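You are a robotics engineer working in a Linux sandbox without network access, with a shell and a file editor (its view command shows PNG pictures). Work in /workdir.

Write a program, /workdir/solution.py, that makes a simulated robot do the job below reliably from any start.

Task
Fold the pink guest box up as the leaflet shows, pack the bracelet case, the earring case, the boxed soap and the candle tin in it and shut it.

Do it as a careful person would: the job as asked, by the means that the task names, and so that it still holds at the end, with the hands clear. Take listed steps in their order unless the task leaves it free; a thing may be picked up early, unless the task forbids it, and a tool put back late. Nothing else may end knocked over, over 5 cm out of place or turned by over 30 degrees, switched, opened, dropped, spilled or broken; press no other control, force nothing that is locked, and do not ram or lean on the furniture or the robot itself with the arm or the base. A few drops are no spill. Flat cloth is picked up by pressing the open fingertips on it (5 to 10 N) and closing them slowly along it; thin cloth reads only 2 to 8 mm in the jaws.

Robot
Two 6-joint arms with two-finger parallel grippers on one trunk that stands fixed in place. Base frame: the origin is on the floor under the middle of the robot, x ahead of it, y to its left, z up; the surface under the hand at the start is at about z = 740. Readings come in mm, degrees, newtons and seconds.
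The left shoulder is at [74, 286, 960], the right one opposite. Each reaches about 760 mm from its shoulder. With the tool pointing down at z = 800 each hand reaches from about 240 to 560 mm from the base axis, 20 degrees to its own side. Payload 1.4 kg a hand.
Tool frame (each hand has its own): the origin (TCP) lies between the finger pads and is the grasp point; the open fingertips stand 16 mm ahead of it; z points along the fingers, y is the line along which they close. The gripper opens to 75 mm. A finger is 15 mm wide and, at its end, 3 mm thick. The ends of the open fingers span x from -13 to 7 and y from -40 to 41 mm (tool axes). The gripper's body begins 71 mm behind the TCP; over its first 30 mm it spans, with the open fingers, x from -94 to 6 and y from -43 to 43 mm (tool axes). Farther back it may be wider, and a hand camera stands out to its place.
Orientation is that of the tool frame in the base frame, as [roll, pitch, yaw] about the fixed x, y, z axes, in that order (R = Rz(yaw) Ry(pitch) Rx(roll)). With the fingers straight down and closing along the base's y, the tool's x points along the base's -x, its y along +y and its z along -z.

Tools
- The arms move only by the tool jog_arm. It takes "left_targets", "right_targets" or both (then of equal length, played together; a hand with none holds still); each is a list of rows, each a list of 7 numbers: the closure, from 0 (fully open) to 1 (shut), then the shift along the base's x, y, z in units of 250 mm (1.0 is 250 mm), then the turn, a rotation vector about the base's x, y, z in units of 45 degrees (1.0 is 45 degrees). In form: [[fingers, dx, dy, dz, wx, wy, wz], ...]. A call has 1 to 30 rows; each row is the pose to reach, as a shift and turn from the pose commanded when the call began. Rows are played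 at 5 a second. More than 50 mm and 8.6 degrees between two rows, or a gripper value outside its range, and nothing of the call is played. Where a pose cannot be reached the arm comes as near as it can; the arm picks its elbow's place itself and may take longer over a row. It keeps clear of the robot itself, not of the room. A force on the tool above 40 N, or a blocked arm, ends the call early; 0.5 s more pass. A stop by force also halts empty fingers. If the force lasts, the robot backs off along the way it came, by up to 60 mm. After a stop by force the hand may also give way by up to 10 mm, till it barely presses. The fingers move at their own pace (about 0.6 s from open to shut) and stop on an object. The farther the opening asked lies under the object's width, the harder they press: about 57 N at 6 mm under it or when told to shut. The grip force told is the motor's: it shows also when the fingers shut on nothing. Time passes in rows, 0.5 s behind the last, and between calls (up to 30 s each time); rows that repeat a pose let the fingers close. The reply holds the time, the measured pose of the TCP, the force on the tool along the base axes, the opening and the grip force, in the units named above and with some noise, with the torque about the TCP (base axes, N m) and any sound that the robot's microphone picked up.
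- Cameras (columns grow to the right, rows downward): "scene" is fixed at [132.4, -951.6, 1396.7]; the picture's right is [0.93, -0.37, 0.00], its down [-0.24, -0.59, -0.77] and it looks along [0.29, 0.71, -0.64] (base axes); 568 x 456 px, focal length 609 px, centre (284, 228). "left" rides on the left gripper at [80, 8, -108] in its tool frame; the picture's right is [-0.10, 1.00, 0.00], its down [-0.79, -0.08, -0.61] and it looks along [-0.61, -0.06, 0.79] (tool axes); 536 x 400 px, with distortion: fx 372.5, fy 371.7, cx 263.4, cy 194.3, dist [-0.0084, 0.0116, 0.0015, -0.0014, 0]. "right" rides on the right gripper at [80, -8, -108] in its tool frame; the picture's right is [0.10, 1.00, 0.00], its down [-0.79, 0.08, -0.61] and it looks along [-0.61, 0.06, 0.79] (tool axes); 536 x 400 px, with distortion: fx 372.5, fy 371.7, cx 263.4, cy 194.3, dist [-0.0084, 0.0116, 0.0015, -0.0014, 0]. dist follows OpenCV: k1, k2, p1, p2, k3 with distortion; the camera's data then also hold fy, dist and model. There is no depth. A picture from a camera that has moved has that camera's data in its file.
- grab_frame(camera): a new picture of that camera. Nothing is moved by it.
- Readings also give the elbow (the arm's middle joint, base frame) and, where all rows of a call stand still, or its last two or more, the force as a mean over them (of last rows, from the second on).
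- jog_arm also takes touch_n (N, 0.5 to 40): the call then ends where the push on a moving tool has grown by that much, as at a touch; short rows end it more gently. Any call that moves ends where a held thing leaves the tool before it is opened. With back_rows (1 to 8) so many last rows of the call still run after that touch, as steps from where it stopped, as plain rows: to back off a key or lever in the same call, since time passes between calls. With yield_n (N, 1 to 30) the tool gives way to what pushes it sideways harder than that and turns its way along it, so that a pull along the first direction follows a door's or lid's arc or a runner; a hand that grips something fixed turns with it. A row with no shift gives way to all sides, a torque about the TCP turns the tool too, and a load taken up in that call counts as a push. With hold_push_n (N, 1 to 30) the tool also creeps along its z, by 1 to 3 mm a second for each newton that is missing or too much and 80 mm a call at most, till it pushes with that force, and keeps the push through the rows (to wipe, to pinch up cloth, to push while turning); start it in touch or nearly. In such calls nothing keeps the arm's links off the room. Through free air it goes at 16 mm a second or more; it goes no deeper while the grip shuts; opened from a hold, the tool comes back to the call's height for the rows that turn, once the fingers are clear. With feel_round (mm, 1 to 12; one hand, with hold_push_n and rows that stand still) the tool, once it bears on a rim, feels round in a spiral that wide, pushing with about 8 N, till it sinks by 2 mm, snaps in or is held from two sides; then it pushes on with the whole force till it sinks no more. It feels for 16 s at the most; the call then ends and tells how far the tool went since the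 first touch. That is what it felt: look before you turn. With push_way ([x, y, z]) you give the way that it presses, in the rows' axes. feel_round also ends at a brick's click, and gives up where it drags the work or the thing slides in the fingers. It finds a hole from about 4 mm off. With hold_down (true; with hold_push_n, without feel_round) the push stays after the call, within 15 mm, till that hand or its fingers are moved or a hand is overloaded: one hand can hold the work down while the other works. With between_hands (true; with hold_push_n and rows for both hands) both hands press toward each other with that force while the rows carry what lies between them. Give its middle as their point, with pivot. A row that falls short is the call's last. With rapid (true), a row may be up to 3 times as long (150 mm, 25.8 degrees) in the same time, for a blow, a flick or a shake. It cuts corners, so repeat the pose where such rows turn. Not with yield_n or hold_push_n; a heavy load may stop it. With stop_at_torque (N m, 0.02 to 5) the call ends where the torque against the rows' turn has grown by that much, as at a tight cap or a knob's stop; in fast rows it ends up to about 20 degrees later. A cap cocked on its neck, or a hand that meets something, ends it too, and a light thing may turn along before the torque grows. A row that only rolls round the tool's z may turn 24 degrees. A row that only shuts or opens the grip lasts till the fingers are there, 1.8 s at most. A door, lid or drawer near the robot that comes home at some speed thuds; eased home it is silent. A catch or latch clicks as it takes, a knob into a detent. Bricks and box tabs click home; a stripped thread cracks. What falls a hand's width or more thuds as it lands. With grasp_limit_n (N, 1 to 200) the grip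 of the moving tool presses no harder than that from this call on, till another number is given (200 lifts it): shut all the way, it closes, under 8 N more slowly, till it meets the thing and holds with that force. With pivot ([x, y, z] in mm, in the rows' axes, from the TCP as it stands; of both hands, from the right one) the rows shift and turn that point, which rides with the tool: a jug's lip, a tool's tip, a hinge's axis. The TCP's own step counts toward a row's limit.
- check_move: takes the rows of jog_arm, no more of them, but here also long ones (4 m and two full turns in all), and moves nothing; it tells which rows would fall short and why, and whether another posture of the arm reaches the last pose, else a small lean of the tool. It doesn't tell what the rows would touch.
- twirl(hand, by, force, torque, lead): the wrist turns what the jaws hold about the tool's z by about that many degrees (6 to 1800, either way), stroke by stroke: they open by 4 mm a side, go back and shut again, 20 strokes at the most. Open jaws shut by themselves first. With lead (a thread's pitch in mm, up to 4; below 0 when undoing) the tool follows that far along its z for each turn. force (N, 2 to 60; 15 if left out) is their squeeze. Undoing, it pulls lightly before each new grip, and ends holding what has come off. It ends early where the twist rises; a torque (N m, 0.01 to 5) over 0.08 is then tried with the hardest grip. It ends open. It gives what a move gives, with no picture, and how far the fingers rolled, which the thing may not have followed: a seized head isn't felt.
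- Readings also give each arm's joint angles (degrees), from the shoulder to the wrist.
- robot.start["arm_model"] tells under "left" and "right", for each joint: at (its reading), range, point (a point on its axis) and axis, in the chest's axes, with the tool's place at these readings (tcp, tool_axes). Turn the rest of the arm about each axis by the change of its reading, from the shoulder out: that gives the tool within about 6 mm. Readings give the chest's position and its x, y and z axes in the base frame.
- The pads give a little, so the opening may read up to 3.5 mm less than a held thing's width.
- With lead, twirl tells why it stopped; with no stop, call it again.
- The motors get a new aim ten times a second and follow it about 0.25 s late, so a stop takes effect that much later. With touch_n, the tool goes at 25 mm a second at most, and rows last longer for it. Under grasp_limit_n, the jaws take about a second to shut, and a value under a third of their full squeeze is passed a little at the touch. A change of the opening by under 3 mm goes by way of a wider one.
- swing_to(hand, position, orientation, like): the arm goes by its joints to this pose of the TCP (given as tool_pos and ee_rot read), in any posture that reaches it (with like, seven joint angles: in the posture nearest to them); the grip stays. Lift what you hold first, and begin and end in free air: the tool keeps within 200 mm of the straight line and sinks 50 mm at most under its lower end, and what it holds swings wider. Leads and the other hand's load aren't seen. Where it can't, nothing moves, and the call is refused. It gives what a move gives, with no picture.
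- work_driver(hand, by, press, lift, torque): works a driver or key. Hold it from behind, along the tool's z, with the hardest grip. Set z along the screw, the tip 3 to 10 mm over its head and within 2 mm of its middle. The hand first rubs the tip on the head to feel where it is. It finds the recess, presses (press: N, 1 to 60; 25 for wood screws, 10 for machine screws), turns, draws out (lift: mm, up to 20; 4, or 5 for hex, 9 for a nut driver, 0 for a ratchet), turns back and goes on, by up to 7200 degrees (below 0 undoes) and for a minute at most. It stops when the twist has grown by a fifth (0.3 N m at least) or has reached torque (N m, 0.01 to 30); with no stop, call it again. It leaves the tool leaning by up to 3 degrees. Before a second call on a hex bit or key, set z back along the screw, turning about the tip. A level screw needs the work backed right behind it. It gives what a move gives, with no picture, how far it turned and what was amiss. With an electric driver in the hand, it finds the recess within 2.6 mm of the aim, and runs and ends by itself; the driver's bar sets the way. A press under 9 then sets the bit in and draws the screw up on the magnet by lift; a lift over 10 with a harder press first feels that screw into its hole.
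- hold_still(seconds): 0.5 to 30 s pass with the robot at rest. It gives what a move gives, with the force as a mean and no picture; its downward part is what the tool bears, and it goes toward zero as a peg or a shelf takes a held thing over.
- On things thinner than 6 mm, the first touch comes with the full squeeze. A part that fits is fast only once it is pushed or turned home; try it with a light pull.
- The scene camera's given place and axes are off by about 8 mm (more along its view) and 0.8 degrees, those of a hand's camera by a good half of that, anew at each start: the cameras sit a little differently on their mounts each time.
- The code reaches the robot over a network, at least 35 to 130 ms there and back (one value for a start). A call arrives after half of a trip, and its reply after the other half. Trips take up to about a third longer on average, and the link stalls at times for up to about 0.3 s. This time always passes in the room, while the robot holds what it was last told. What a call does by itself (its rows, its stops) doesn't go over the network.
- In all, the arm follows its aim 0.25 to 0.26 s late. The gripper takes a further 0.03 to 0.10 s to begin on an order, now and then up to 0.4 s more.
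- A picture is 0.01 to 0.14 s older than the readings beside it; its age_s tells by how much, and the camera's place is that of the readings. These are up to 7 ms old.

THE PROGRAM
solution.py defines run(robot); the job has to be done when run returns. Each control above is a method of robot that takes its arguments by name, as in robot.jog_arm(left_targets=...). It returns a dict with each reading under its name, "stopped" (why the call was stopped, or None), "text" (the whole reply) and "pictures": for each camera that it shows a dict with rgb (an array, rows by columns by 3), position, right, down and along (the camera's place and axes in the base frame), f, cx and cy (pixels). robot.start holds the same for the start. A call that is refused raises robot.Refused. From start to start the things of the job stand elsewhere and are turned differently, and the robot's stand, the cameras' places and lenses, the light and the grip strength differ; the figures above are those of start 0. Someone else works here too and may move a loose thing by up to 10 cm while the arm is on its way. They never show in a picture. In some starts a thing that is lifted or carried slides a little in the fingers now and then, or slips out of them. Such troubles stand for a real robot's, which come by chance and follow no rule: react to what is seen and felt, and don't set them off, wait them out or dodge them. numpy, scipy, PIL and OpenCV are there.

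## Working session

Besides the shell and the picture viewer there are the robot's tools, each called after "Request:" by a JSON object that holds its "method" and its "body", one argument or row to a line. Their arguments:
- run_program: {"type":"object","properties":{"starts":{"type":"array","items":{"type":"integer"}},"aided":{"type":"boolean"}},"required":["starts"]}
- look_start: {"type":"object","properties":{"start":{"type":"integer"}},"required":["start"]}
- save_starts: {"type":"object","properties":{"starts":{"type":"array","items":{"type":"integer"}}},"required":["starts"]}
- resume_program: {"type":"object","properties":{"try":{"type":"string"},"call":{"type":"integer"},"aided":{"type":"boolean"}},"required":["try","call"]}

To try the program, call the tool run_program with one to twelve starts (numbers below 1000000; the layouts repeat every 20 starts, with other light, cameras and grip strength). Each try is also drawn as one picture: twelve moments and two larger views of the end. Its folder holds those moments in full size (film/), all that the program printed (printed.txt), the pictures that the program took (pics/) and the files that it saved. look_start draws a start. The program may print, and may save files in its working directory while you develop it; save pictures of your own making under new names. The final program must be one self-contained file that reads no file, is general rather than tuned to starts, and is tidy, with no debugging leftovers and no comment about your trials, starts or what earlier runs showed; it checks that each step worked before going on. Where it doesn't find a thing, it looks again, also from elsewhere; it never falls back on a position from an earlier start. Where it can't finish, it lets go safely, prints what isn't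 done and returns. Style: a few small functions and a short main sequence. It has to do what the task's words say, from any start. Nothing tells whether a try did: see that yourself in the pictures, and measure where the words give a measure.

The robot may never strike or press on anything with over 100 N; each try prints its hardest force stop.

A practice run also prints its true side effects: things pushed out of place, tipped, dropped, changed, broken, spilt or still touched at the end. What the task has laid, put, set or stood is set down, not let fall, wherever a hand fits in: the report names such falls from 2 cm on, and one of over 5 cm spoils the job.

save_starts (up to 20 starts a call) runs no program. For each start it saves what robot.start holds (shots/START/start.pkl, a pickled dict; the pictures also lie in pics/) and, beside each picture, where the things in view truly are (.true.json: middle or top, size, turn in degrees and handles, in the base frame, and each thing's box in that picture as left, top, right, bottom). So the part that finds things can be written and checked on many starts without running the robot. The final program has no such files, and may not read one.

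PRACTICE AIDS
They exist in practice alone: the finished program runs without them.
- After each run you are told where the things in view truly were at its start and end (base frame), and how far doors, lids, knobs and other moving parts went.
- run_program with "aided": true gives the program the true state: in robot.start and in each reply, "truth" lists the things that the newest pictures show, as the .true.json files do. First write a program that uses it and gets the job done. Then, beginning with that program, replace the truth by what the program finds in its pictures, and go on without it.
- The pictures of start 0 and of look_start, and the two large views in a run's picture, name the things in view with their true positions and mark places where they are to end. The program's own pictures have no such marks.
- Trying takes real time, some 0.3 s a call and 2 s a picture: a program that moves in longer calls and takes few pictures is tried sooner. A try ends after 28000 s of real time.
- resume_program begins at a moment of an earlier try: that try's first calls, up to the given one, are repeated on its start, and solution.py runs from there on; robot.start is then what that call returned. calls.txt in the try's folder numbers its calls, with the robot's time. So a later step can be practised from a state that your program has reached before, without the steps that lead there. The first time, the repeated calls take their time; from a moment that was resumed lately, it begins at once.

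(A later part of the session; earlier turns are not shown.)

```bash
cd /workdir; cat p/c_see2.py p/d_pack.py p/f_main.py
```

```text
# ---------------------------------------------------------------- seeing the items

def item_edges(item):
    """Points on an item's edges in its own axes: place, direction, the normals of both faces there, and weight."""
    half, rows = item.size / 2, []
    if item.round:
        for out in (vec(cos(a), sin(a), 0) for a in range(0, 360, 20)):
            rows += [(out * share * half + up * half, np.cross(Z, out), side, up, weight / 18) for share, up, side, weight
                     in ((.8, Z, Z, .6), (1, Z, out, .4), (1, -Z, out, .3))]
    else:
        for (along, one, two), s, t in product(((X, Y, Z), (Y, X, Z), (Z, X, Y)), (1, -1), (1, -1)):
            shares = (-.4, .4) if along is Z else (-.8, -.4, 0, .4, .8)
            rows += [(along * half * k + (s * one + t * two) * (half - .5), along, s * one, t * two,
                      .05 if two is Z and t > 0 else .025) for k in shares]
    return [np.array(column) for column in zip(*rows)]


def item_fits(view, item, ats, Rs, tolerance):
    """For many poses of an item: how much of its edges the picture shows, and how much of them is in sight."""
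    flat, along, one, two, weight = item_edges(item)
    points, eyes = ats[:, None] + flat @ Rs.transpose(0, 2, 1), np.einsum('nij,ni->nj', Rs, view.p - ats)
    facing = np.maximum(*(eyes @ normal.T - (flat * normal).sum(1) for normal in (one, two))) > 0
    pixels, ahead = view.project(points), view.project(points + along @ Rs.transpose(0, 2, 1))
    way = np.round(np.arctan2(*(ahead - pixels).T[::-1]).T * 12 / np.pi).astype(int) % 12
    row, column, seen = view.cells(pixels)
    weight = weight * facing * seen
    return (weight * view.lines[tolerance][way, row, column]).sum(1) / 255, weight.sum(1)


def tint_fits(view, item, ats, Rs):
    """For many poses of an item: how far the colour of its top is off, from 0 to 1, and 0 where it is not in sight."""
    points = ats[:, None] + (item.outline(30) * (.9 if item.round else .7) + Z * item.size[2] / 2) @ Rs.transpose(0, 2, 1)
    row, column, seen = view.cells(view.project(points))
    off = np.linalg.norm(view.tone[row, column, 1:] - view.card - item.tint, axis=2)
    return (np.clip(off / (.2 if item.round else .08) - .5, 0, 1) * seen).mean(1)


def refine_item(item, views, at, R, spread):
    """The pose near a guess at which an item best fits some pictures; also how well it fits and how much is in sight."""
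    dice, mean, scatter = np.random.default_rng(0), np.zeros(6), spread
    for tolerance in (13, 13, 7, 7, 7, 3, 3, 3, 3):
        tries = mean + dice.normal(size=(300, 6)) * scatter
        Rs = Rotation.from_rotvec(np.radians(tries[:, 3:])).as_matrix() @ R
        shown, sight = np.sum([item_fits(view, item, at + tries[:, :3], Rs, tolerance) for view in views], 0)
        best = np.argsort(.3 * sight - shown + .006 * ((tries / spread) ** 2).sum(1))[:24]
        mean, scatter = tries[best].mean(0), tries[best].std(0) + .04 * spread
    return at + mean[:3], turn(mean[3:]) @ R, (shown / (sight + .05))[best].mean(), sight[best].mean()


def fit_item(item, view, spread=(8, 8, 3, 3, 3, 6)):
    """Corrects an item's pose by a close picture; False if it is not there."""
    at, R, share, sight = refine_item(item, [view], item.at, item.R, vec(*spread))
    spotted(item, at, R, 'fit', share, sight)
    if share < .47 or sight < .35:
        return False
    item.at, item.R = at, R
    return True


def merits(item, views, ats, Rs, tolerance):
    """For many poses of an item: how well its edges and its colour agree with some pictures."""
    shown, sight, off = np.sum([(*item_fits(view, item, ats, Rs, tolerance), tint_fits(view, item, ats, Rs)) for view in views], 0)
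    return (shown - .5 * off) / (sight + .4)


def spot_item(item, views, low, high, level):
    """Searches some pictures for an item that lies at about a level between two corners; gives (merit, item, pose)."""
    grid = np.array([(x, y, level + item.size[2] / 2) for x, y in product(*(np.arange(a, b, 8) for a, b in zip(low, high)))])
    upright = np.tile(np.eye(3), (len(grid), 1, 1))
    grid = grid[np.any([(tint_fits(view, item, grid, upright) < .7) & (item_fits(view, item, grid, upright, 13)[1] > .4)
                        for view in views], 0)]
    if not len(grid):
        return []
    Rs = np.array([turn(Z * yaw) for yaw in range(0, item.period, 12)])
    scores, finds = np.array([merits(item, views, grid, np.tile(R, (len(grid), 1, 1)), 13) for R in Rs]), []
    while len(finds) < 5 and scores.max() > .25:
        way, place = np.unravel_index(scores.argmax(), scores.shape)
        at, R, _, _ = refine_item(item, views, grid[place], Rs[way], vec(5, 5, 4, 7, 7, 6))
        finds.append((merits(item, views, at[None], R[None], 3)[0], item, at, R))
        scores[:, np.linalg.norm(grid - grid[place], axis=1) < 15] = 0
    return finds


def confirm(robot, finds):
    """Looks closely, from two sides, at the likeliest places of the items that are still missing."""
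    for merit, item, at, R in sorted(finds, key=lambda find: -find[0]):
        if item.at is None and merit > (.3 if distance(robot.things(False), at[None]) > 16 else .55):
            arm, TAG[0] = robot.nearer(at), 'close ' + item.name
            views = [look(robot, arm, at, yaw * arm.sign, 240) for yaw in (30, -35)]
            at, R, _, _ = refine_item(item, views, at, R, vec(6, 6, 5, 7, 7, 6))
            spotted(item, at, R, 'confirm', merit, merits(item, views, at[None], R[None], 3)[0])
            if merits(item, views, at[None], R[None], 3)[0] > .4:
                item.at, item.R = at, R


def find_items(robot):
    """Looks over the ends of the board for the items that are missing, again from other sides if need be."""
    for yaws in ((0, 0, 0, 55), (50, -40, 50, -40)):
        missing, finds = [item for item in robot.items if item.at is None], []
        for arm, y in ((robot.left, 330), (robot.right, -450)) * bool(missing):
            TAG[0] = 'survey'
            views = [look(robot, arm, vec(x, y, 0), yaw * arm.sign, 340) for x, yaw in zip((-110, 10, 130, 40), yaws)]
            finds += [find for item in missing for find in spot_item(item, views, (-260, y - 230), (300, y + 270), -6)]
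        confirm(robot, finds)
    for item in robot.items:
        if item.at is None:
            raise Failed(f'the {item.name} was not found')


def find_again(robot, item, near):
    """Looks for an item round the place where it was lost, and then everywhere."""
    arm, item.at, TAG[0] = robot.nearer(near), None, 'again ' + item.name
    views = [look(robot, arm, vec(near[0] + x, near[1], 0), yaw * arm.sign, 340) for x, yaw in ((-50, 0), (50, 0), (0, 55))]
    for level in (-4, 14):
        if item.at is None:
            confirm(robot, spot_item(item, views, near[:2] - 150, near[:2] + 150, level))
    find_items(robot)
# ---------------------------------------------------------------- moving the items

def grip_aim(item, at, yaw, spin, lean, clearance):
    """The jaws across an item that lies so, the hand leaning about their closing line."""
    across = item.size[0 if spin % 180 == 90 else 1]
    return Aim(at - 4.5 * Z, down(yaw + spin, lean, yaw + spin), min(OPEN, across + clearance))


def carry_plans(robot, item, goals, leans, skews):
    """Ways to pick an item up and set it down at one of the goals, given as (middle, yaw)."""
    spins = range(0, 360, 30 if item.round else 180 if item.size[0] > OPEN else 90)
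    arms, things, plans = {robot.nearer(item.at + Y * d): 0 for d in (0, -120, 120)}, robot.things(but=item), []
    for skew, lean, spin, arm in product(skews, leans, spins, arms):
        pick = grip_aim(item, item.at, heading(item.R) + skew, spin, lean, 24 + abs(skew))
        if len(plans) < 300 and arm.survey([pick, raised(pick, pick.p[2] + 30)], things)[0] > -8:
            puts = [grip_aim(item, at, yaw, again, lean, 8 + abs(skew)) for (at, yaw), again in product(goals, spins)
                    if item.period < 180 or (again - spin) % 180 == 0]
            plans += [(arm, [pick, raised(put, 80), put]) for put in puts]
    return plans


def grips(robot, arm, item):
    return robot.width(arm) > item.size[1] - 8


def pick_up(robot, arm, item, pick):
    """Looks again from just above the item and grasps it; False if it was not there."""
    robot.fly(arm, robot.highest(arm, pick._replace(p=pick.p + 20 * Z - 14 * pick.R[:, 2], width=OPEN), pick.p[2] + 64))
    at, yaw, TAG[0] = item.at, heading(item.R), 'pick ' + item.name
    if not fit_item(item, take(robot, arm)) or norm(item.at - at) > 25:
        return False
    pick = pick._replace(p=pick.p + item.at - at, R=turn(Z * (heading(item.R) - yaw) * (not item.round)) @ pick.R)
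    robot.move(arm, pick._replace(p=pick.p + 26 * Z))
    pick = pick._replace(p=pick.p + robot.home_in(arm))
    robot.move(arm, pick._replace(rows=4), pick._replace(rows=1))
    tell(robot, 'at', arm)
    if robot.now(arm).p[2] < item.at[2] + 4:
        robot.shut(arm, 30)
        tell(robot, 'shut', arm)
        if grips(robot, arm, item):
            hand = robot.now(arm)
            item.seat, item.at, robot.holder = (hand.R.T @ (item.at - hand.p), hand.R.T @ item.R), None, arm
            return True
    robot.move(arm, pick._replace(rows=3), pick._replace(p=pick.p + 30 * Z))
    return False


def follow(item, hand):
    item.at, item.R = hand.p + hand.R @ item.seat[0], hand.R @ item.seat[1]


def put_down(robot, arm, item, put):
    """Carries the item, sees how it sits in the jaws and sets it down; False if it is then not seen there."""
    held = put._replace(width=0.)
    robot.fly(arm, raised(held, max(held.p[2] + 25, robot.clearance(held.p, held.p) - 10)))
    if not grips(robot, arm, item):
        raise HeldUp(f'the {item.name} slipped out')
    hand, TAG[0] = robot.now(arm), 'held ' + item.name
    follow(item, hand)
    fit_item(item, take(robot, arm), (8, 8, 7, 6, 6, 6))
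    item.seat, item.at = (hand.R.T @ (item.at - hand.p), hand.R.T @ item.R), None
    note('   seat', item.seat[0])
    held = held._replace(p=put.p + 4.5 * Z - held.R @ item.seat[0])
    robot.move(arm, held._replace(p=held.p + 30 * Z))
    held = held._replace(p=held.p + robot.home_in(arm))
    robot.move(arm, held._replace(p=held.p + 8 * Z), held._replace(force=-4 * Z, rows=4))
    tell(robot, 'down', arm)
    follow(item, robot.now(arm))
    item.R, robot.holder, put = turn(Z * heading(item.R)), None, held._replace(width=put.width)
    robot.move(arm, put._replace(rows=3), put._replace(rows=1), raised(put, 70))
    robot.move(arm, raised(put, 70)._replace(width=OPEN, rows=2))
    TAG[0] = 'put ' + item.name
    return fit_item(item, take(robot, arm))


def shift_item(robot, item, goals, leans, skews=(0,), least=-8):
    """Tries to pick an item up and set it down at one of the goals; ends knowing where it then is."""
    plans = carry_plans(robot, item, goals, leans, skews)
    arm, (pick, _, put), _ = robot.choose(plans, robot.things(but=item), least=least, enough=9)
    try:
        if pick_up(robot, arm, item, pick) and put_down(robot, arm, item, put):
            return
    except HeldUp:
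        item.at = robot.now(arm).p
        robot.wait(1)
        robot.holder = robot.holder if grips(robot, arm, item) else None
        robot.free()
        if robot.holder:
            put_down(robot, arm, item, pick)
    find_again(robot, item, item.at)


def free_places(robot, item, zone):
    """Level places for an item, clear of a zone and of the other items, the best first."""
    others, places, handy = robot.things(False, item), [], robot.box.at[0] - robot.in_base(robot.nearer(item.at))[0] + 390
    for x, y, yaw in product(range(-120, 121, 20), range(240, 500, 20), (0, 90)[:1 + (item.size[0] > item.size[1])]):
        at = vec(x, y if robot.nearer(item.at) is robot.left else -60 - y, 0)
        outline = item.outline(16) @ turn(Z * yaw).T + at
        on_board = (abs(outline[:, :2] - (0, -22)) < (150, 435)).all(1)
        if on_board.all() or abs(outline[:, 1] + 22).min() > 448:
            room = min(distance(outline, zone) - 10, 2 * (distance(outline, others) - 25), 70)
            if room > 0:
                level = -CARD if on_board.all() else -12
                cost = .1 * abs(y) + .6 * max(abs(x - handy) - 50, 0) - room - 2 * level
                places.append((cost, at + Z * (level + item.size[2] / 2), yaw))
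    return [place[1:] for place in sorted(places, key=lambda place: place[0])[:12]]


def set_aside(robot, item, zone):
    shift_item(robot, item, free_places(robot, item, zone), (0, 15, -15, 30, -30, 38, 44), (0, 15, -15, 28, -28))


def clear(robot, zone):
    """Moves the items out of a zone, given as points."""
    for item, _ in product(robot.items, range(4)):
        if distance(item.rim(), zone) < 9 and not is_packed(robot.box, item):
            note('in the way', item.name)
            set_aside(robot, item, np.vstack([zone, robot.box.rims()]))


def is_packed(box, item):
    """Whether an item lies low in the box and leaves room for the lid's wings and flap."""
    x, y, z = ((item.rim() - box.at) @ turn(Z * box.yaw)).T
    return abs(x).max() < 78 and -90 < y.min() and y.max() < 78 and z.max() < 51


def pack(robot, item):
    """Puts an item in its place in the box, by way of a handier place if it has to be gripped anew."""
    box, least = robot.box, 3
    goal = box.place(*item.place, item.size[2] / 2)
    for tries in range(9):
        if is_packed(box, item) and norm(item.at - goal) < 8 + 4 * tries:
            return
        try:
            shift_item(robot, item, [(goal, box.yaw)], (0, 12, 24, -12, -24), least=least)
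        except NoRoom:
            if is_packed(box, item):
                return
            least -= 3
            if norm(item.at - goal) > 150:
                set_aside(robot, item, box.rims())
    raise Failed(f'the {item.name} is not in its place')
# ---------------------------------------------------------------- the job

# Areas (x from, to, y from, to) for the middle of the box, within which the arms reach it well.
FRONT = [(338, 352, -130, 60), (338, 382, -90, 60), (338, 405, -45, 60), (338, 420, -10, 60)]
NEAR = [(378, *area[1:]) for area in FRONT[1:]]
MIDDLE = [(380, 392, -15, 15)]


def get_ready(robot):
    """Finds the blank, calibrates the arms on it and finds the items."""
    if robot.right.card is None:
        TAG[0] = 'find'
        find_blank(robot)
        set_true_base(robot)
        robot.park_both(robot.left)
        for arm in (robot.left, robot.right):
            TAG[0] = 'cal'
            calibrate(robot, arm)
            robot.park(arm)


def fold_sides(robot):
    box, sides = robot.box, [('near side', NEAR), ('far side', FRONT)]
    for name, areas in sides[::1 if robot.in_base(robot.right)[0] > 385 else -1]:
        if not is_set(box, name, 155):
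            if max(box.bend['near side'], box.bend['far side']) > 60:
                bring(robot, areas)
            fold_up(robot, name, (66, 75, 50, 20, -10), [(0, 82), (20, 82), (0, 110), (20, 125), (55, 95)], 155)


def fold_back_ears(robot):
    bring(robot, FRONT)
    fold_ears(robot, robot.right, 'back', [(0, 82), (0, 110)], 158)


def fold_front_ears(robot):
    lift_inner_wall(robot)
    bring(robot, FRONT)
    fold_ears(robot, robot.left, 'front', [(-15, 55), (-15, 120)], 140)


def fold_wings_and_flap(robot):
    wings = [('far wing', 336, -90, 58, 160), ('near wing', 378, -75, 100, 160)][::1 if robot.box.at[0] < 58 else -1]
    for name, nearest, least, most, top in wings + [('flap', 380, -90, 100, 115)]:
        if not is_set(robot.box, name, top):
            bring(robot, [(nearest, 420, -40, 60)], least, most)
            fold_up(robot, name, (0, 20, -20), [(0, -50), (0, -25), (0, 0)], top)


def pack_all(robot):
    for item in robot.items:
        pack(robot, item)


# What is done, by which function, and which creases may have changed when it fails.
STEPS = [('finding the blank', get_ready, None),
         ('finding the items', find_items, None),
         ('folding the sides', fold_sides, [family('near side'), family('far side')]),
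         ('folding the back ears', fold_back_ears, []),
         ('folding the front ears', fold_front_ears, [['inner']]),
         ('locking the front wall', fold_front, []),
         ('folding the wings and the flap', fold_wings_and_flap, [['near wing'], ['far wing'], ['flap']]),
         ('raising the back wall', raise_lid, [['back', 'lid']]),
         ('packing the items', pack_all, [[]]),
         ('shutting the lid', shut_lid, [])]


def attempt(robot, step, creases):
    """Does a step; where it fails, frees the hands, looks afresh and tries again.  Gives the last trouble, if any."""
    trouble = None
    for _ in range(4):
        try:
            if trouble:
                note('RETRY', repr(trouble), [f.name for f in traceback.extract_tb(trouble.__traceback__)])
                tell(robot, 'retry')
                robot.free()
            if trouble and creases is not None:
                robot.park_both(robot.left)
                for names in creases:
                    see(robot, robot.nearer(robot.box.rims(names or ['floor']).mean(0)), *names)
                find_items(robot)
                if isinstance(trouble, NoRoom):
                    bring(robot, MIDDLE)
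            step(robot)
            keep(robot, step.__name__)
            return None
        except Failed as error:
            trouble = error
    return trouble


def run(link):
    robot = Robot(link)
    for number, (_, step, creases) in enumerate(STEPS):
        trouble = attempt(robot, step, creases)
        if trouble:
            with suppress(Failed):
                robot.free()
            print(f'Stopped, since {trouble}.  Not done:', '; '.join(what for what, _, _ in STEPS[number:]))
            return
```

```bash
cd /workdir; cat p/e_fold.py; cat w/dev.py; cat w/dry.py w/feas.py w/show.py
```

```text
# ---------------------------------------------------------------- folding

KEEPS = .58  # share of its bend that a crease keeps


def crease(box, name, along):
    """A point on a panel's crease, the level direction away from it, and the panel's length."""
    parent, at, out, outline = PANELS[name]
    R, t = box.frames()[parent]
    length = 51. if name == 'inner' else ((outline - at) @ out).max()
    return R @ (at + abs(np.cross(out, Z)) * along) + t, R @ out, length


def slope(box, name):
    return box.bend[name] + (box.bend['ridge'] + box.bend['front'] if name == 'inner' else 0)


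def holds_at(box, spots, swept=FAR_OFF):
    """Ways for a hand to press the blank down, on spots given as (x, y toward the hand's own side)."""
    def holds(arm):
        aims = [Aim(box.place(x, -y * arm.sign, 0), down(yaw * arm.sign, tilt, toward * arm.sign), 0., -20 * Z)
                for (x, y), tilt, toward, yaw in product(spots, (20, 32, 44), (90, 55), (0, 50, 90))]
        return [aim for aim in aims if hand_gap(aim, swept) > 10]
    return holds


def press(robot, arm, hold):
    loose = hold._replace(force=NONE)
    robot.fly(arm, raised(hold, hold.p[2] + 12))
    robot.move(arm, loose._replace(rows=2), hold)


def flick_aims(box, name, along, face, top):
    """One fingertip presses inside the crease, the other squeezes the edge, and the hand tilts about the first."""
    at, out, length = crease(box, name, along)
    upright = down(atan2(out[1], out[0]) + face)
    s, edge = -np.sign(upright[:, 1] @ out), length * cos(slope(box, name))
    inside = min(67 - edge, 20)

    def aim(z, tilt, width, force, rows):
        R = turn(np.cross(out, Z) * tilt) @ upright
        return Aim(at - out * inside + Z * z - R[:, 1] * s * width / 2, R, width, -force * Z,
                   s * (width / 2 - 6.5 * (tilt < 0)), rows)

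    span = edge + inside
    return [aim(15, -2.5, OPEN, 0, 0), aim(0, -2.5, OPEN, 0, 3), aim(0, -2.5, OPEN, 18, 3), aim(0, -2.5, span, 18, 3),
            *[aim(0, tilt, span - tilt / 5, 18, 1) for tilt in (top * .27, top * .63, top)],
            aim(0, top * .7, span - 6, 18, 2), aim(0, 15, OPEN, 18, 3), aim(0, 5, OPEN, 0, 3)]


def flick(robot, arms, name, alongs, tops=(33,)):
    """Tries to bend a flat panel up a little, so that a finger can get at its edge."""
    box = robot.box
    at, out, length = crease(box, name, 0)
    clear(robot, np.array([at + out * (length + d) + np.cross(out, Z) * a for d in (5, 20, 32) for a in range(-35, 36, 10)]))
    plans = [(arm, flick_aims(box, name, -along * arm.sign, face * arm.sign, top))
             for top, arm, along, face in product(tops, arms, alongs, (90, -90))]
    arm, aims, _ = robot.choose(plans, robot.things(False))
    robot.fly(arm, aims[0])
    try:
        robot.move(arm, *aims[1:3])
        robot.shut(arm, 13, aims[3])
        robot.play(arm, [(q, 0.) for q, _ in robot.trace(arm, aims[3], aims[4:7])], rapid=True)
        robot.wait(1)
        tell(robot, 'held', arm)
        if robot.width(arm) > 32:
            box.bend[name] = 20.
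            robot.wait(2.5)
        arm.aim = aims[6]._replace(width=robot.width(arm))
        robot.move(arm, aims[7]._replace(width=min(OPEN, arm.aim.width + 4)), *aims[8:])
    except HeldUp:
        robot.free()
    see(robot, arm, name)


def push_aim(at, out, length, angle, R, finger, deep, force, width=OPEN):
    """A fingertip, `finger` mm from the hand's middle along `out`, pushes a panel that stands at an angle."""
    along, normal = out * cos(angle) + Z * sin(angle), Z * cos(angle) - out * sin(angle)
    on_face = np.clip((angle - 70) / 40, 0, 1)
    point = (length * along - deep * Z) * (1 - on_face) + ((length - 10) * along - CARD / 2 * normal) * on_face
    s = np.sign(R[:, 1] @ out)
    return Aim(at - Z * CARD / 2 + point - R[:, 1] * s * finger, R, width,
               force * normal - np.interp(angle, [0, 30, 70, 100], [7, 5, 2, 0]) * along, s * finger, 1)


def sweep_aims(box, name, along, face, top):
    """The pad of the outer finger pushes a raised panel over, and eases it back."""
    at, out, length = crease(box, name, along)
    R, first = down(atan2(out[1], out[0]) + face), max(14, box.bend[name] - 8)

    def aim(angle, share=1.):
        shove = np.interp(angle, [138, 155], [0, 13]) if 'side' in name else 0
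        pushing = push_aim(at, out, length, angle, R, OPEN / 2, 12, 1 + angle / 26 + shove)
        return pushing._replace(force=pushing.force * share)

    start = aim(first, 0)
    return ([start._replace(p=start.p + out * 8), start, aim(first)._replace(rows=3)]
            + [aim(a) for a in (*np.arange(5, 60, 5), *np.linspace(62, top - 14, int(top / 7) - 10),
                                *np.linspace(top - 10, top, 4)) if a > first]
            + [aim(top * (1 + share) / 2, share) for share in np.linspace(1, 0, 8)])


def sweep(robot, name, alongs, spots, top):
    """Folds a raised panel far over and holds it there, while the other hand holds the blank down."""
    box = robot.box
    plans = [(arm, sweep_aims(box, name, -along * arm.sign, face * arm.sign, top))
             for arm, along, face in product((robot.right, robot.left), alongs, (90, -90))]
    swept = np.vstack([box.rims(family(name), **{name: bend}) for bend in (90, (90 + top) / 2, top)])
    arm, aims, hold = robot.choose(plans, robot.things(False), holds_at(box, spots, swept))
    robot.park(robot.other(arm))
    robot.fly(arm, aims[0])
    press(robot, robot.other(arm), hold)
    robot.move(arm, *aims[1:-7])
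    tell(robot, 'top', arm)
    robot.wait(4)
    robot.move(arm, *aims[-7:])
    box.bend.update({**dict.fromkeys(family(name), -30.), name: top * KEEPS})
    robot.park(robot.other(arm))
    see(robot, arm, *family(name))


def is_set(box, name, top):
    """Whether a crease keeps about as much as it should after being folded to an angle."""
    return box.bend[name] > top * KEEPS - 9


def fold_up(robot, name, alongs, spots, top):
    """Folds a flat panel so far over that it springs back to upright."""
    least = 16
    for _ in range(14):
        if is_set(robot.box, name, top):
            return
        if robot.box.bend[name] < least:
            flick(robot, (robot.right, robot.left), name, alongs)
            least = min(least - 1, 16)
        else:
            sweep(robot, name, alongs, spots, top)
            least = 30
    raise Failed(f'the {name} would not stay up')


def ear_aims(box, name, face, first, top):
    """The jaws pinch an ear from above, turn it far in and bring it back to square."""
    side, end = np.sign(PANELS[name][1][:2])

    def aim(angle, width=0.):
        spin = side * end * angle
        return Aim(box.place(side * 87, end * 88, 34) + turn(Z * spin) @ box.way(0, end * 42, 0),
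                   down(box.yaw + face + spin), width, rows=1)

    now = box.bend[name]
    start = aim(now + first, 45.)._replace(p=aim(now).p + box.way(side * 4, 0, 0))
    return ([start] + [aim(a) for a in np.linspace(now + first, top, int((top - now - first) / 7.4) + 2)]
            + [aim(a) for a in np.linspace(top, top * KEEPS, 10)[1:]])


def turn_ear(robot, arm, name, spots, top):
    """Turns an ear in; the other hand holds the blank down, and stays if it does so already."""
    box, other = robot.box, robot.other(arm)
    plans = [(arm, ear_aims(box, name, face, first, top)) for first, face in product(range(0, 70, 8), (90, -90))]
    try:
        _, aims, hold = robot.choose(plans, holds=None if other.aim.force.any() else holds_at(box, spots), least=9)
    except NoRoom:
        robot.park(other)
        _, aims, hold = robot.choose(plans, holds=holds_at(box, spots))
    if hold:
        robot.fly(arm, raised(aims[0], 90))
        press(robot, other, hold)
    robot.fly(arm, aims[0])
    robot.shut(arm, 20, aims[1]._replace(rows=4))
    robot.move(arm, *aims[2:-9])
    tell(robot, 'top', arm)
    robot.wait(3.5)
    robot.move(arm, *aims[-9:], aims[-1]._replace(width=24.), aims[-1]._replace(width=24.))
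    box.bend[name] = top * KEEPS


def fold_ears(robot, arm, end, spots, top):
    names = [f'{side} {end} ear' for side in ('far', 'near')]
    robot.park(robot.other(arm))
    see(robot, arm, 'far side', 'near side', *names)
    for name, _ in product(names, range(3)):
        if not is_set(robot.box, name, top):
            turn_ear(robot, arm, name, spots, top)
            see(robot, arm, PANELS[name][0], name)
    robot.park_both(arm)
    if not all(is_set(robot.box, name, top) for name in names):
        raise Failed(f'the {end} ears would not stay in')


def bring(robot, areas, least=-90, most=100):
    """Slides the box by a standing side into one of some areas (x and y ranges for the arms).

    It ends between least and most mm ahead of the middle of the board."""
    box, B = robot.box, robot.right.to_world()[0]
    for _ in range(4):
        here = robot.in_base(robot.right)[:2]
        handy = here - X[:2] * (box.at @ B[:, 0])
        ranges = [(vec(max(x0, handy[0] + least), y0), vec(min(x1, handy[0] + most), y1)) for x0, x1, y0, y1 in areas]
        goals = [(np.clip(handy, low + 4, np.maximum(low, high - 4)), max(low[0] - high[0], 0)) for low, high in ranges]
        goal, _ = min(goals, key=lambda goal: norm((goal[0] - handy) * (1, 1.5)) + 20 * goal[1])
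        if norm(goal - here) < 6 or any(((low - 3 < here) & (here < high + 3)).all() for low, high in ranges):
            return
        shift = B[:, :2] @ (goal - here) * (1, 1, 0)
        note('bring', here, shift)
        clear(robot, np.vstack([box.rims() + shift * k for k in np.linspace(.2, 1, 8)]))
        sides = [x for name, x in (('far side', 88), ('near side', -88)) if box.bend[name] > 60]
        plans = [(arm, [Aim(box.place(x, y, 18) + d, down(box.yaw + face), 36.) for d in (NONE, shift * (1 + 5 / norm(shift)))])
                 for arm, y, x, face in product((robot.right, robot.left), (-55, -20, 20), sides, (90, -90))]
        arm, (start, end), _ = robot.choose(plans)
        robot.fly(arm, start)
        robot.shut(arm, 20)
        robot.move(arm, end._replace(width=0.), end._replace(width=0., rows=1), end._replace(rows=2), pace=8)
        box.at = box.at + shift
        see(robot, arm, *(name for name in ('far side', 'near side') if box.bend[name] > 60))


def lift_inner_wall(robot):
    for tries in range(11):
        if slope(robot.box, 'inner') > max(17 - tries, 12):
            return
        flick(robot, (robot.left, robot.right), 'inner', (-8, 8), (42, 37, 33))
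    raise Failed('the inner wall would not come up')


def roll_aims(box, x, face):
    """One fingertip rolls the inner wall up and over while the other stands the front wall up; then they squeeze."""
    out, first, hinge = box.way(0, 1, 0), np.clip(slope(box, 'inner') - 3, 12, 24), box.place(x, 91.6, 0)
    # bend of the front wall and of the roll, tilt and opening of the hand, force on the inner and on the front wall
    stages = np.array([(0, first, 0, 0, .6, 0), (6, 36, 3, 0, 1, 0), (14, 48, 12, 0, 1.3, 0), (24, 58, 25, 0, 1.7, 0),
                       (35, 66, 38, 25, 2.5, 0), (50, 66, 44, 58, 2, 0), (68, 60, 44, 57, 1.2, 1.2),
                       (81, 58, 44, 56, 1, 2), (82, 80, 30, 54, 2, 1), (83, 105, 8, 52, 4, 1),
                       (85, 132, 0, 42, 5, 3), (88, 160, 0, 24, 5, 5)])
    aims = []
    for k in np.arange(0, len(stages) - .9, 1 / 3):
        wall, roll, tilt, width, inner, front = (np.interp(k, range(len(stages)), column) for column in stages.T)
        roll, R = max(roll, first), down(box.yaw + face, tilt, box.yaw - 90)
        ridge = hinge + 53 * (out * cos(wall) + Z * sin(wall)) + 6.7 * (out * cos(wall + roll / 2) + Z * sin(wall + roll / 2))
        aim = push_aim(ridge, out, 52, wall + roll, R, -width / 2 - np.interp(k, [0, 8, 10], [4, 2, 0]), 10, inner, width)
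        aims.append(aim._replace(force=aim.force * (.6 if k < 4 else 1) + front * (Z * cos(wall) - out * sin(wall))))
    start = aims[0]._replace(force=NONE)
    return [start._replace(p=start.p + out * 8), start, aims[0]._replace(rows=2)] + aims


def lock_front(robot, arm):
    """Squeezes the double wall at its foot and drags the tabs down into their slots."""
    box, R = robot.box, arm.aim.R
    x = (arm.aim.p - box.at) @ box.way(1, 0, 0)
    deep, grip = Aim(box.place(x, 79, 0), R, 32., -20 * Z, rows=6), Aim(box.place(x, 88, 11), R, 0., rows=4)
    robot.move(arm, deep, deep._replace(rows=1), deep._replace(p=deep.p + Z * 11, force=NONE, rows=4))
    for _ in range(3):
        robot.shut(arm, 200, grip, grip)
        tell(robot, 'shut', arm)
        robot.shut(arm, 7, grip, grip, grip._replace(p=box.place(x, 88, 2), force=-22 * Z, rows=7))
        tell(robot, 'down', arm)
        robot.shut(arm, 7, grip._replace(p=box.place(x, 88, 4)))
        if robot.clicks >= 2:
            return
        robot.shut(arm, 5, grip._replace(force=10 * Z))


def fold_front(robot):
    box, arm, robot.clicks = robot.box, robot.left, 0
    see(robot, arm, 'inner')
    lift_inner_wall(robot)
    plans = [(arm, roll_aims(box, x, face)) for x, face in product((-15, 10), (0, 180))]
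    _, aims, hold = robot.choose(plans, robot.things(False), holds_at(box, [(-15, 55), (-15, 40), (-15, 70)]))
    robot.park(robot.right)
    robot.fly(arm, aims[0])
    press(robot, robot.right, hold)
    robot.move(arm, *aims[1:])
    tell(robot, 'rolled', arm)
    lock_front(robot, arm)
    robot.move(arm, arm.aim._replace(width=OPEN, rows=4))
    box.bend.update(front=90., ridge=82., inner=98.)
    ridge = Aim(box.place(0, 86, 54), down(box.yaw - 90), 0.)
    robot.park(robot.right)
    press(robot, arm, ridge._replace(force=-25 * Z))
    robot.move(arm, ridge._replace(rows=4))
    box.bend.update(ridge=90., inner=90.)
    see(robot, arm, 'front')
    if box.bend['front'] < 82:
        raise Failed('the front wall did not lock')


def raise_aims(box, side, lean):
    """The jaws pinch a wing lightly, as a pivot, and swing the lid up until the back wall stands."""
    def aim(k, width=0.):
        R = down(box.yaw + 90, lean * (2 * k - 1), box.yaw - 90)
        return Aim(box.point('lid', side * 82.2, -255, 34, back=88 * k, lid=-6 * k) + R[:, 2] * 12, R, width)

    return [aim(0, 36.)] + [aim(k) for k in np.linspace(0, 1, 13)]


def raise_lid(robot):
    box, arm = robot.box, robot.right
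    plans = [(arm, raise_aims(box, side, lean)) for lean, side in product((15, 8), (1, -1))]
    _, aims, hold = robot.choose(plans, holds=holds_at(box, [(0, 20), (0, 50)]))
    robot.fly(arm, aims[0])
    press(robot, robot.left, hold)
    robot.shut(arm, 12)
    robot.move(arm, *aims[2:-1], aims[-1]._replace(force=box.way(0, 2, 0)))
    tell(robot, 'up', arm)
    robot.wait(3.5)
    robot.move(arm, *aims[-2:6:-1], aims[7]._replace(width=30., rows=5))
    tell(robot, 'rest', arm)
    box.bend.update(back=32., lid=0.)
    robot.park(robot.left)
    see(robot, arm, 'back', 'lid')
    if box.bend['back'] + box.bend['lid'] < 18:
        raise Failed('the back wall would not stay up')


def lid_aim(box, slope, press=0.):
< truncated lines 315-330 >
...box.bend['back'] + box.bend['lid']

    def guide(y, z, force=NONE, lean=22):
        return Aim(box.place(0, y, z), down(box.yaw, lean, box.yaw - 90), 0., force)

    start = lid_aim(box, first - 6)._replace(force=NONE)
    robot.park(left)
    robot.fly(right, start._replace(p=start.p - box.way(0, 45, -15)))
    press(robot, left, guide(88, 54, -14 * Z, 32))
    robot.move(right, start, *[lid_aim(box, a) for a in np.arange(first, 90, 6)])
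    tell(robot, 'up', right)
    robot.move(right, *[lid_aim(box, a) for a in np.arange(92, 153, 6) if a > first], pace=7)
    tell(robot, 'over', right); snap(robot, 'left')
    robot.move(left, guide(88, 54, lean=32), guide(88, 66, lean=30), guide(77, 65, box.way(0, -3, 0)), pace=6)
    tell(robot, 'guide', left); snap(robot, 'left')
    robot.move(right, lid_aim(box, 160, 2), lid_aim(box, 166, 6), lid_aim(box, 170, 11), pace=4)
    tell(robot, 'tuck', right); snap(robot, 'left')
    robot.move(left, guide(104, 70))
    robot.move(right, lid_aim(box, 180, 12), pace=5)
    tell(robot, 'lid', right)
    robot.move(left, guide(104, 95), guide(68, 95), guide(68, 56), guide(68, 56, -14 * Z))
    tell(robot, 'shut', left)
    robot.wait(4)
    robot.move(right, lid_aim(box, 178, -2), raised(lid_aim(box, 180), 120))
    robot.move(left, guide(68, 56), guide(68, 120))
    box.bend.update(back=90., lid=90.)
    box.bend.update({'flap': 90., 'far wing': 90., 'near wing': 90.})
    robot.park(right)
    see(robot, left, 'back', 'lid')
    robot.park(left)
    if box.bend['back'] + box.bend['lid'] < 174:
        raise Failed('the lid did not stay shut')


"""development harness: the parts in p/, with logging against the truth"""
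import time,os,sys,pickle,glob,traceback
sys.path.insert(0,'/workdir/w')
for f in sorted(glob.glob('/workdir/p/*.py')): exec(compile(open(f).read(),f,'exec'))
np.set_printoptions(precision=1,suppress=True,linewidth=200)
LOG=open('log.txt','a') if 'runs' in os.getcwd() else sys.stdout
def note(*a): print(*a,file=LOG,flush=True)
NAMES={'right side':'near side','left side':'far side','right front ear':'near front ear','left front ear':'far front ear','right back ear':'near back ear','left back ear':'far back ear','front wall':'front','wall top':'ridge','inner wall':'inner','back wall':'back','lid':'lid','right lid wing':'near wing','left lid wing':'far wing','lid flap':'flap'}
AB={'near side':'Sn','far side':'Sf','near front ear':'Efn','far front ear':'Eff','near back ear':'Ebn','far back ear':'Ebf','front':'F','ridge':'T','inner':'I','back':'B','lid':'L','near wing':'Wn','far wing':'Wf','flap':'P'}
MEM={}; CALLS=[0]; TAG=['']; DRY='/tmp' in os.getcwd(); BOT=[None]; SHOWN={}
class Spy:
    def __init__(s,r): s.r=r; s.start=r.start; s.Refused=r.Refused; s.fresh=set(); s.take(r.start)
    def take(s,o):
        if o.get('truth'): MEM.update({t['name']:t for t in o['truth']}); s.fresh={t['name'] for t in o['truth']}
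        extra=[l for l in o.get('text','').split('\n') if l and not l.startswith(('stops so far','t:','left_','right_','chest','left joints','right joints'))]
        if extra and o is not s.start and not o.get('pictures'): note('   !',CALLS[0],extra)
        return o
    def __getattr__(s,k):
        def f(**kw):
            CALLS[0]+=1; return s.take(getattr(s.r,k)(**kw))
        return f
def box_truth(M,base,fresh=None):
    B,c=base; t=M['pink guest box']; at=B.T@(vec(*t['centre'])-c); yaw=(t['yaw']-atan2(B[1,0],B[0,0]))%360-180
    return at,yaw,t['tilt'],{v:M['pink guest box '+k]['now'] for k,v in NAMES.items() if 'pink guest box '+k in (M if fresh is None else fresh)}
def item_truth(M,base,name):
    B,c=base; t=M[name]; return B.T@(vec(*t['centre'])-c),turn(Z*(t['yaw']-atan2(B[1,0],B[0,0]))),t['tilt']
def true_box(robot): return box_truth(MEM,robot.true_base,robot.link.fresh)
def tell(robot,tag='',arm=None):
    if DRY: return
    s=''
    if arm: n=robot.now(arm); s=f"| {arm.name[0]} {n.p.round(0)} off {(n.p-arm.aim.p).round(0)} w {n.width:.0f}"
    if 'pink guest box' not in MEM or not hasattr(robot,'true_base'): return note(CALLS[0],tag,s)
    at,yaw,tilt,b=true_box(robot)
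    new={k:v for k,v in b.items() if abs(v-SHOWN.get(k,0))>1.5}; SHOWN.update(new)
    note(CALLS[0],tag,at[:2].round(0),f'{yaw:.0f}',tilt or '',' '.join(f'{AB[k]}={v:.0f}' for k,v in new.items()),s)
def spotted(it,at,R,how,*scores):
    r=BOT[0]; s=''
    if it.name in MEM and hasattr(r,'true_base'):
        a,T,tilt=item_truth(MEM,r.true_base,it.name); s=f"err {at-a} {(heading(R)-heading(T)+it.period/2)%it.period-it.period/2:.0f} tilt {np.degrees(np.arccos(R[2,2])):.0f}/{tilt}"+' (old)'*(it.name not in r.link.fresh)
    note('   ',how,it.name[:8],at.round(0),*(f'{v:.2f}' for v in scores),s)
def seen(robot,box,names,share,known):
    s=' '.join(f'{AB[n]}={box.bend[n]:.0f}' for n in names); head=f'{CALLS[0]} see {box.at[:2].round(0)} {box.yaw:.1f} q{share:.2f}'
    if 'pink guest box' in MEM:
        at,yaw,tilt,b=box_truth(MEM,robot.true_base)
        if b.get('ridge',0)<60: b['inner']=b.get('inner',0)+b.get('ridge',0)
        s=f'err {(box.at-at)[:2]} {box.yaw-yaw:.1f} '+' '.join(f'{AB[n]}={box.bend[n]:.0f}/{b.get(n,np.nan):.0f}' for n in names)
    note(head,s)
def snap(robot,cam='scene'):
    if not DRY and SNAP: robot.link.grab_frame(camera=cam)
SNAP=False
def keep(robot,tag='end'):
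    note('KEPT',tag,CALLS[0],robot.reading['t'],'cpu',round(time.process_time()))
    if not DRY: pickle.dump((CALLS[0],dict(MEM),robot.box.__dict__,[i.__dict__ for i in robot.items],getattr(robot,'true_base',None),[{**a.__dict__,'aim':a.aim and tuple(a.aim)} for a in (robot.left,robot.right)]),open(f'state_{tag}.pkl','wb'))
def restore(link,run,tag):
    link=Spy(link)
    if 'left_tool_pos' not in link.start: link.start=link.hold_still(seconds=.5)
    robot=BOT[0]=Robot(link)
    n,m,b,items,robot.true_base,arms=pickle.load(open(glob.glob(f'/workdir/runs/{run}*/state_{tag}.pkl')[0],'rb')); CALLS[0]=n; robot.box.__dict__.update(b)
    for k,v in m.items(): MEM.setdefault(k,v)
    for a,d in zip((robot.left,robot.right),arms): a.__dict__.update(d); a.aim=Aim(*a.aim)
    for a,d in zip(robot.items,items): a.at,a.R=d['at'],d['R']
    return robot
def record(robot,arm,view):
    if DRY: return
    e=dict(call=CALLS[0],arm=arm.name,tag=TAG[0],p=view.p,R=view.R,q=view.q,travel=arm.travel,free=np.packbits(view.free>0),pic={k:v for k,v in view.picture.items() if k!='rgb'},png=cv2.imencode('.png',view.picture['rgb'])[1],
      truth={k:MEM[k] for k in MEM},fresh=set(robot.link.fresh),true_base=getattr(robot,'true_base',None),box=(robot.box.at.copy(),robot.box.yaw,dict(robot.box.bend)),items=[(i.at,i.R) for i in robot.items],card=arm.card,hand=tuple(robot.now(arm)))
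    pickle.dump(e,open('views.pkl','ab'))
def load(run):
    out=[]; f=open(glob.glob(f'/workdir/runs/{run}/views.pkl')[0],'rb')
    while True:
        try: out.append(pickle.load(f))
        except EOFError: return out
def view_of(e):
    v=View({**e['pic'],'rgb':cv2.imdecode(e['png'],1)},e['p'],e['R']); v.free=np.unpackbits(e['free'])[:v.free.size].reshape(v.free.shape).astype(np.float32); v.card=e.get('card'); return v
def set_true_base(r):
    if not MEM: return
    c=vec(*MEM['pink guest box']['centre']); c[2]=752; a=[]
    for n,y in [('lid',-144.7),('lid flap',-318),('front wall',91.6),('inner wall',151.3),('wall top',144.6)]:
        if 'pink guest box '+n in MEM: a.append((y,MEM['pink guest box '+n]['pivot'][0]-c[0]))
    a=np.array(a); yaw=np.degrees(-(a[:,0]@a[:,1])/(a[:,0]@a[:,0])); r.true_base=turn(Z*yaw),c; note('TRUE base',c,round(yaw,1))
def go(r,first=0,last=99):
    for what,step,creases in STEPS[first:last]:
        trouble=attempt(r,step,creases)
        if trouble:
            note('FAILED',what,repr(trouble),[f.name for f in traceback.extract_tb(trouble.__traceback__)]); tell(r,'end'); keep(r,'failed')
            with suppress(Failed): r.free()
            return False
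    note('DONE'); return True
def begin(link):
    BOT[0]=Robot(Spy(link)); return BOT[0]
"""kinematic dry run: python3 w/dry.py START..."""
import sys,os,time; os.makedirs('/tmp/dry',exist_ok=True); os.chdir('/tmp/dry'); sys.path.insert(0,'/workdir/w')
from dev import *
import dev,lay,kin
class Fake:
    class Refused(Exception): pass
    def __init__(s,n):
        s.start=pickle.load(open(f'/workdir/shots/{n}/start.pkl','rb')); s.start['truth']=list(lay.truth(n).values())
        s.r={**s.start,'text':'','stopped':None,'t':0}; s.cmd={h:kin.pose(s.r,h) for h in kin.SIGN}; s.bot=None
    def set(s,h,p,R,q):
        s.cmd[h]=(p,R); s.r=dict(s.r); s.r[h+'_tool_pos']=list(p); s.r[h+'_ee_rot']=list(Rotation.from_matrix(R).as_euler('xyz',degrees=True)); s.r[h+'_joint angles']=list(np.insert(q,2,0))
    def swing_to(s,hand,position,orientation,like): s.set(hand,vec(*position),Rotation.from_euler('xyz',orientation,degrees=True).as_matrix(),np.delete(like,2)); return s.r
    def jog_arm(s,left_targets=None,right_targets=None,rapid=False,**kw):
        for h,rows in (('left',left_targets),('right',right_targets)):
            if not rows: continue
            p0,R0=s.cmd[h]; arm=getattr(s.bot,h); other=s.bot.other(arm); worst=np.full(4,999.); things=s.bot.things(); fn=[f.name for f in traceback.extract_stack() if '/p/' in f.filename]
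            for i,w in enumerate(rows):
                p=p0+np.array(w[1:4])*250; R=turn(np.array(w[4:])*45)@R0; q,e=arm.angles(p,R); e=min(e,(q-LOWEST).min(),(HIGHEST-q).min())
                b=np.array([[arm.balls(q,75*(1-w[0]))]*2]); tp,tR=arm.tool(q)
                hg=hand_gap(Aim(tp+tR@TIP,tR,75*(1-w[0])),things) if 'fly' in fn and 2<i<len(rows)-3 else 99
                worst=np.minimum(worst,[e,arm.room(b),arm_gap(b,s.bot.lying(other)),hg]) if 'fly' in fn else np.minimum(worst,[e,99,arm_gap(b,s.bot.lying(other)),99])
            if worst[0]<-1 or worst[1:3].min()<-3 or worst[3]<-1: print('TIGHT',fn[1:-1],h,worst.round(0))
            q2=arm.solve(arm.aim._replace(force=NONE))[1] if arm.aim.force.any() else q; s.set(h,*arm.pose(q2),q2); s.cmd[h]=(p,R); s.r[h+'_width']=max(75*(1-w[0]),s.item if w[0]==1 and ('pick_up' in fn or 'put_down' in fn) else 0); s.r['t']+=len(rows)/5+.6; s.r['text']='click click' if 'lock_front' in fn else ''
        return s.r
    def hold_still(s,seconds): s.r['t']+=seconds; return {**s.r,'text':'','left_width':45,'right_width':45}
def take(robot,arm): robot.link.r.r['t']+=2
dev.fit_box=lambda box,views,names:(box,1)
def tk(robot,arm):
    robot.link.r.r['t']+=2; v=type('V',(),{})(); v.p=arm.aim.p+arm.aim.R@(arm.mount[0]-TIP); return v
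dev.take=tk; dev.fit_item=lambda *a:True; dev.seen=lambda *a:0
def find(r):
    for it in r.items:
        if it.at is None: it.at,it.R,_=item_truth(MEM,r.true_base,it.name)
dev.find_items=find; STEPS[1]=('items',find,None)
pu=dev.pick_up
def pick_up(robot,arm,item,pick):
    robot.link.r.item=item.size[1]; print('  pick',item.name,arm.name,item.at,round(heading(pick.R@down())),round(np.degrees(np.arccos(-pick.R[2,2]))),pick.width); return pu(robot,arm,item,pick)
dev.pick_up=pick_up
dev.note=lambda *a: a[0][:3] in('   ','KEP') or print(' ',*a,[f.name for f in traceback.extract_stack() if '/p/' in f.filename][1:-1] if a[0]=='room' else '')
for n in map(int,sys.argv[1:]):
    MEM.clear(); f=Fake(n); r=Robot(Spy(f)); f.bot=r; t=MEM['pink guest box']; c=vec(*t['centre'][:2],752); r.true_base=turn(Z*(t['yaw']%360-180)),c; print('START',n,c[:2]); t0=time.time()
    for a in (r.left,r.right): a.base=r.true_base; a.errors=np.zeros(24); r.settle(a); r.swing(a,r.rest(a))
    go(r,1); print('  t',round(f.r['t']),round(time.time()-t0))
import sys,os; os.makedirs('/tmp/runs',exist_ok=True); os.chdir('/tmp/runs'); sys.path.insert(0,'/workdir/w')
from dev import *
import dev
class Lk:
    start=pickle.load(open('/workdir/shots/17/start.pkl','rb'))
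def bot(x,y,leaf=500,**bend):
    """box at base (x,y); leaflet as if the blank began at base x=leaf"""
    r=Robot(Lk)
    for a in (r.left,r.right):
        a.base=np.eye(3),vec(leaf,y,752); a.aim=Aim(vec(np.clip(x-60,290,380)-leaf,-250*a.sign,130),down()); a.q=a.solve(a.aim)[1]
    r.box.at=vec(x-leaf,0,0); r.box.bend.update({k.replace('_',' '):v for k,v in bend.items()}); return r
last=[0]
def nt(*a): last[0]=a[-1]
dev.note=nt
def room(r,plans,things=None,holds=None,**k):
    try: r.choose(plans,things,holds,**k)
    except Failed: pass
    return max(last[0],-99)
UP={k:90 for k in PANELS if 'side' in k or k[-3:]=='ear' or k in('front','ridge','inner')}
SIDES={'far side':90,'near side':90}
def table(title,fs,xs=range(280,501,20),ys=(45,0,-50,-100,-150,-195),**bend):
    print(title,list(xs))
    for y in ys: print(f'{y:5d}',' | '.join(' '.join(f'{f(bot(x,y,**bend)):3.0f}' for x in xs) for f in fs),flush=True)
def flick(name,al,arm,top=33): return lambda r:room(r,[(getattr(r,arm),flick_aims(r.box,name,-a*getattr(r,arm).sign,f,top)) for a,f in product(al,(90,-90))],r.things(PANELS))
def sweep(name,al,arm,sp,top): return lambda r:room(r,[(getattr(r,arm),sweep_aims(r.box,name,-a*getattr(r,arm).sign,f,top)) for a,f in product(al,(90,-90))],r.things(PANELS),holds_at(r.box,sp))
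def ear(name,arm,sp,top): return lambda r:room(r,[(getattr(r,arm),ear_aims(r.box,name,f,fi,top)) for fi,f in product(range(0,70,8),(90,-90))],None,holds_at(r.box,sp))
if __name__=='__main__':
  if sys.argv[1]=='0':
    for name in ('far side','near side'):
        table(name+' flick R|L',[flick(name,(66,75,50),a) for a in('right','left')])
        table(name+' sweep R|L',[sweep(name,(66,75,50),a,[(0,82),(30,82),(0,110)],155) for a in('right','left')],**{name:20})
  if sys.argv[1]=='1':
    xs=range(340,461,20)
    table('back ears far|near',[ear(n+' back ear','right',[(0,82),(0,110)],158) for n in('far','near')],xs,**SIDES)
    table('front ears far|near',[ear(n+' front ear','left',[(-15,55),(-15,120)],140) for n in('far','near')],xs,**SIDES)
    table('inner flick|roll',[flick('inner',(-8,8),'left',42),lambda r:room(r,[(r.left,roll_aims(r.box,x,f)) for x,f in product((-15,10),(0,180))],r.things(PANELS),holds_at(r.box,[(-15,55),(-15,40),(-15,70)]))],xs,**SIDES,inner=10)
    sp=[(0,-50),(0,-25),(0,0)]
    for name in ('far wing','near wing','flap'):
        table(name+' flick|sweep',[flick(name,(0,20,-20),'right'),sweep(name,(0,20,-20),'right',sp,160 if 'w' in name else 115)],xs,**UP,**{name:12})
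    table('raise',[lambda r:room(r,[(r.right,raise_aims(r.box,f,l)) for l,f in product((15,8),(1,-1))],None,holds_at(r.box,[(0,20),(0,50)]))],xs,**UP,flap=70,far_wing=90,near_wing=90)
"""show.py RUN[,RUN] TAGREGEX [cols scale max]"""
import sys,re; sys.path.insert(0,'/workdir/w')
from dev import *
from mont import mont
ims=[];labs=[]
for run in sys.argv[1].split(','):
    for k,e in enumerate(load(run)):
        if re.search(sys.argv[2],e['tag']): ims.append(cv2.imdecode(e['png'],1)); labs.append(f"{run[4:]} {k} {e['arm'][0]} {e['tag']}")
a=sys.argv[3:]+[5,.7,25][len(sys.argv)-3:]
mont(ims[:int(a[2])],cols=int(a[0]),scale=float(a[1]),labels=labs)
```

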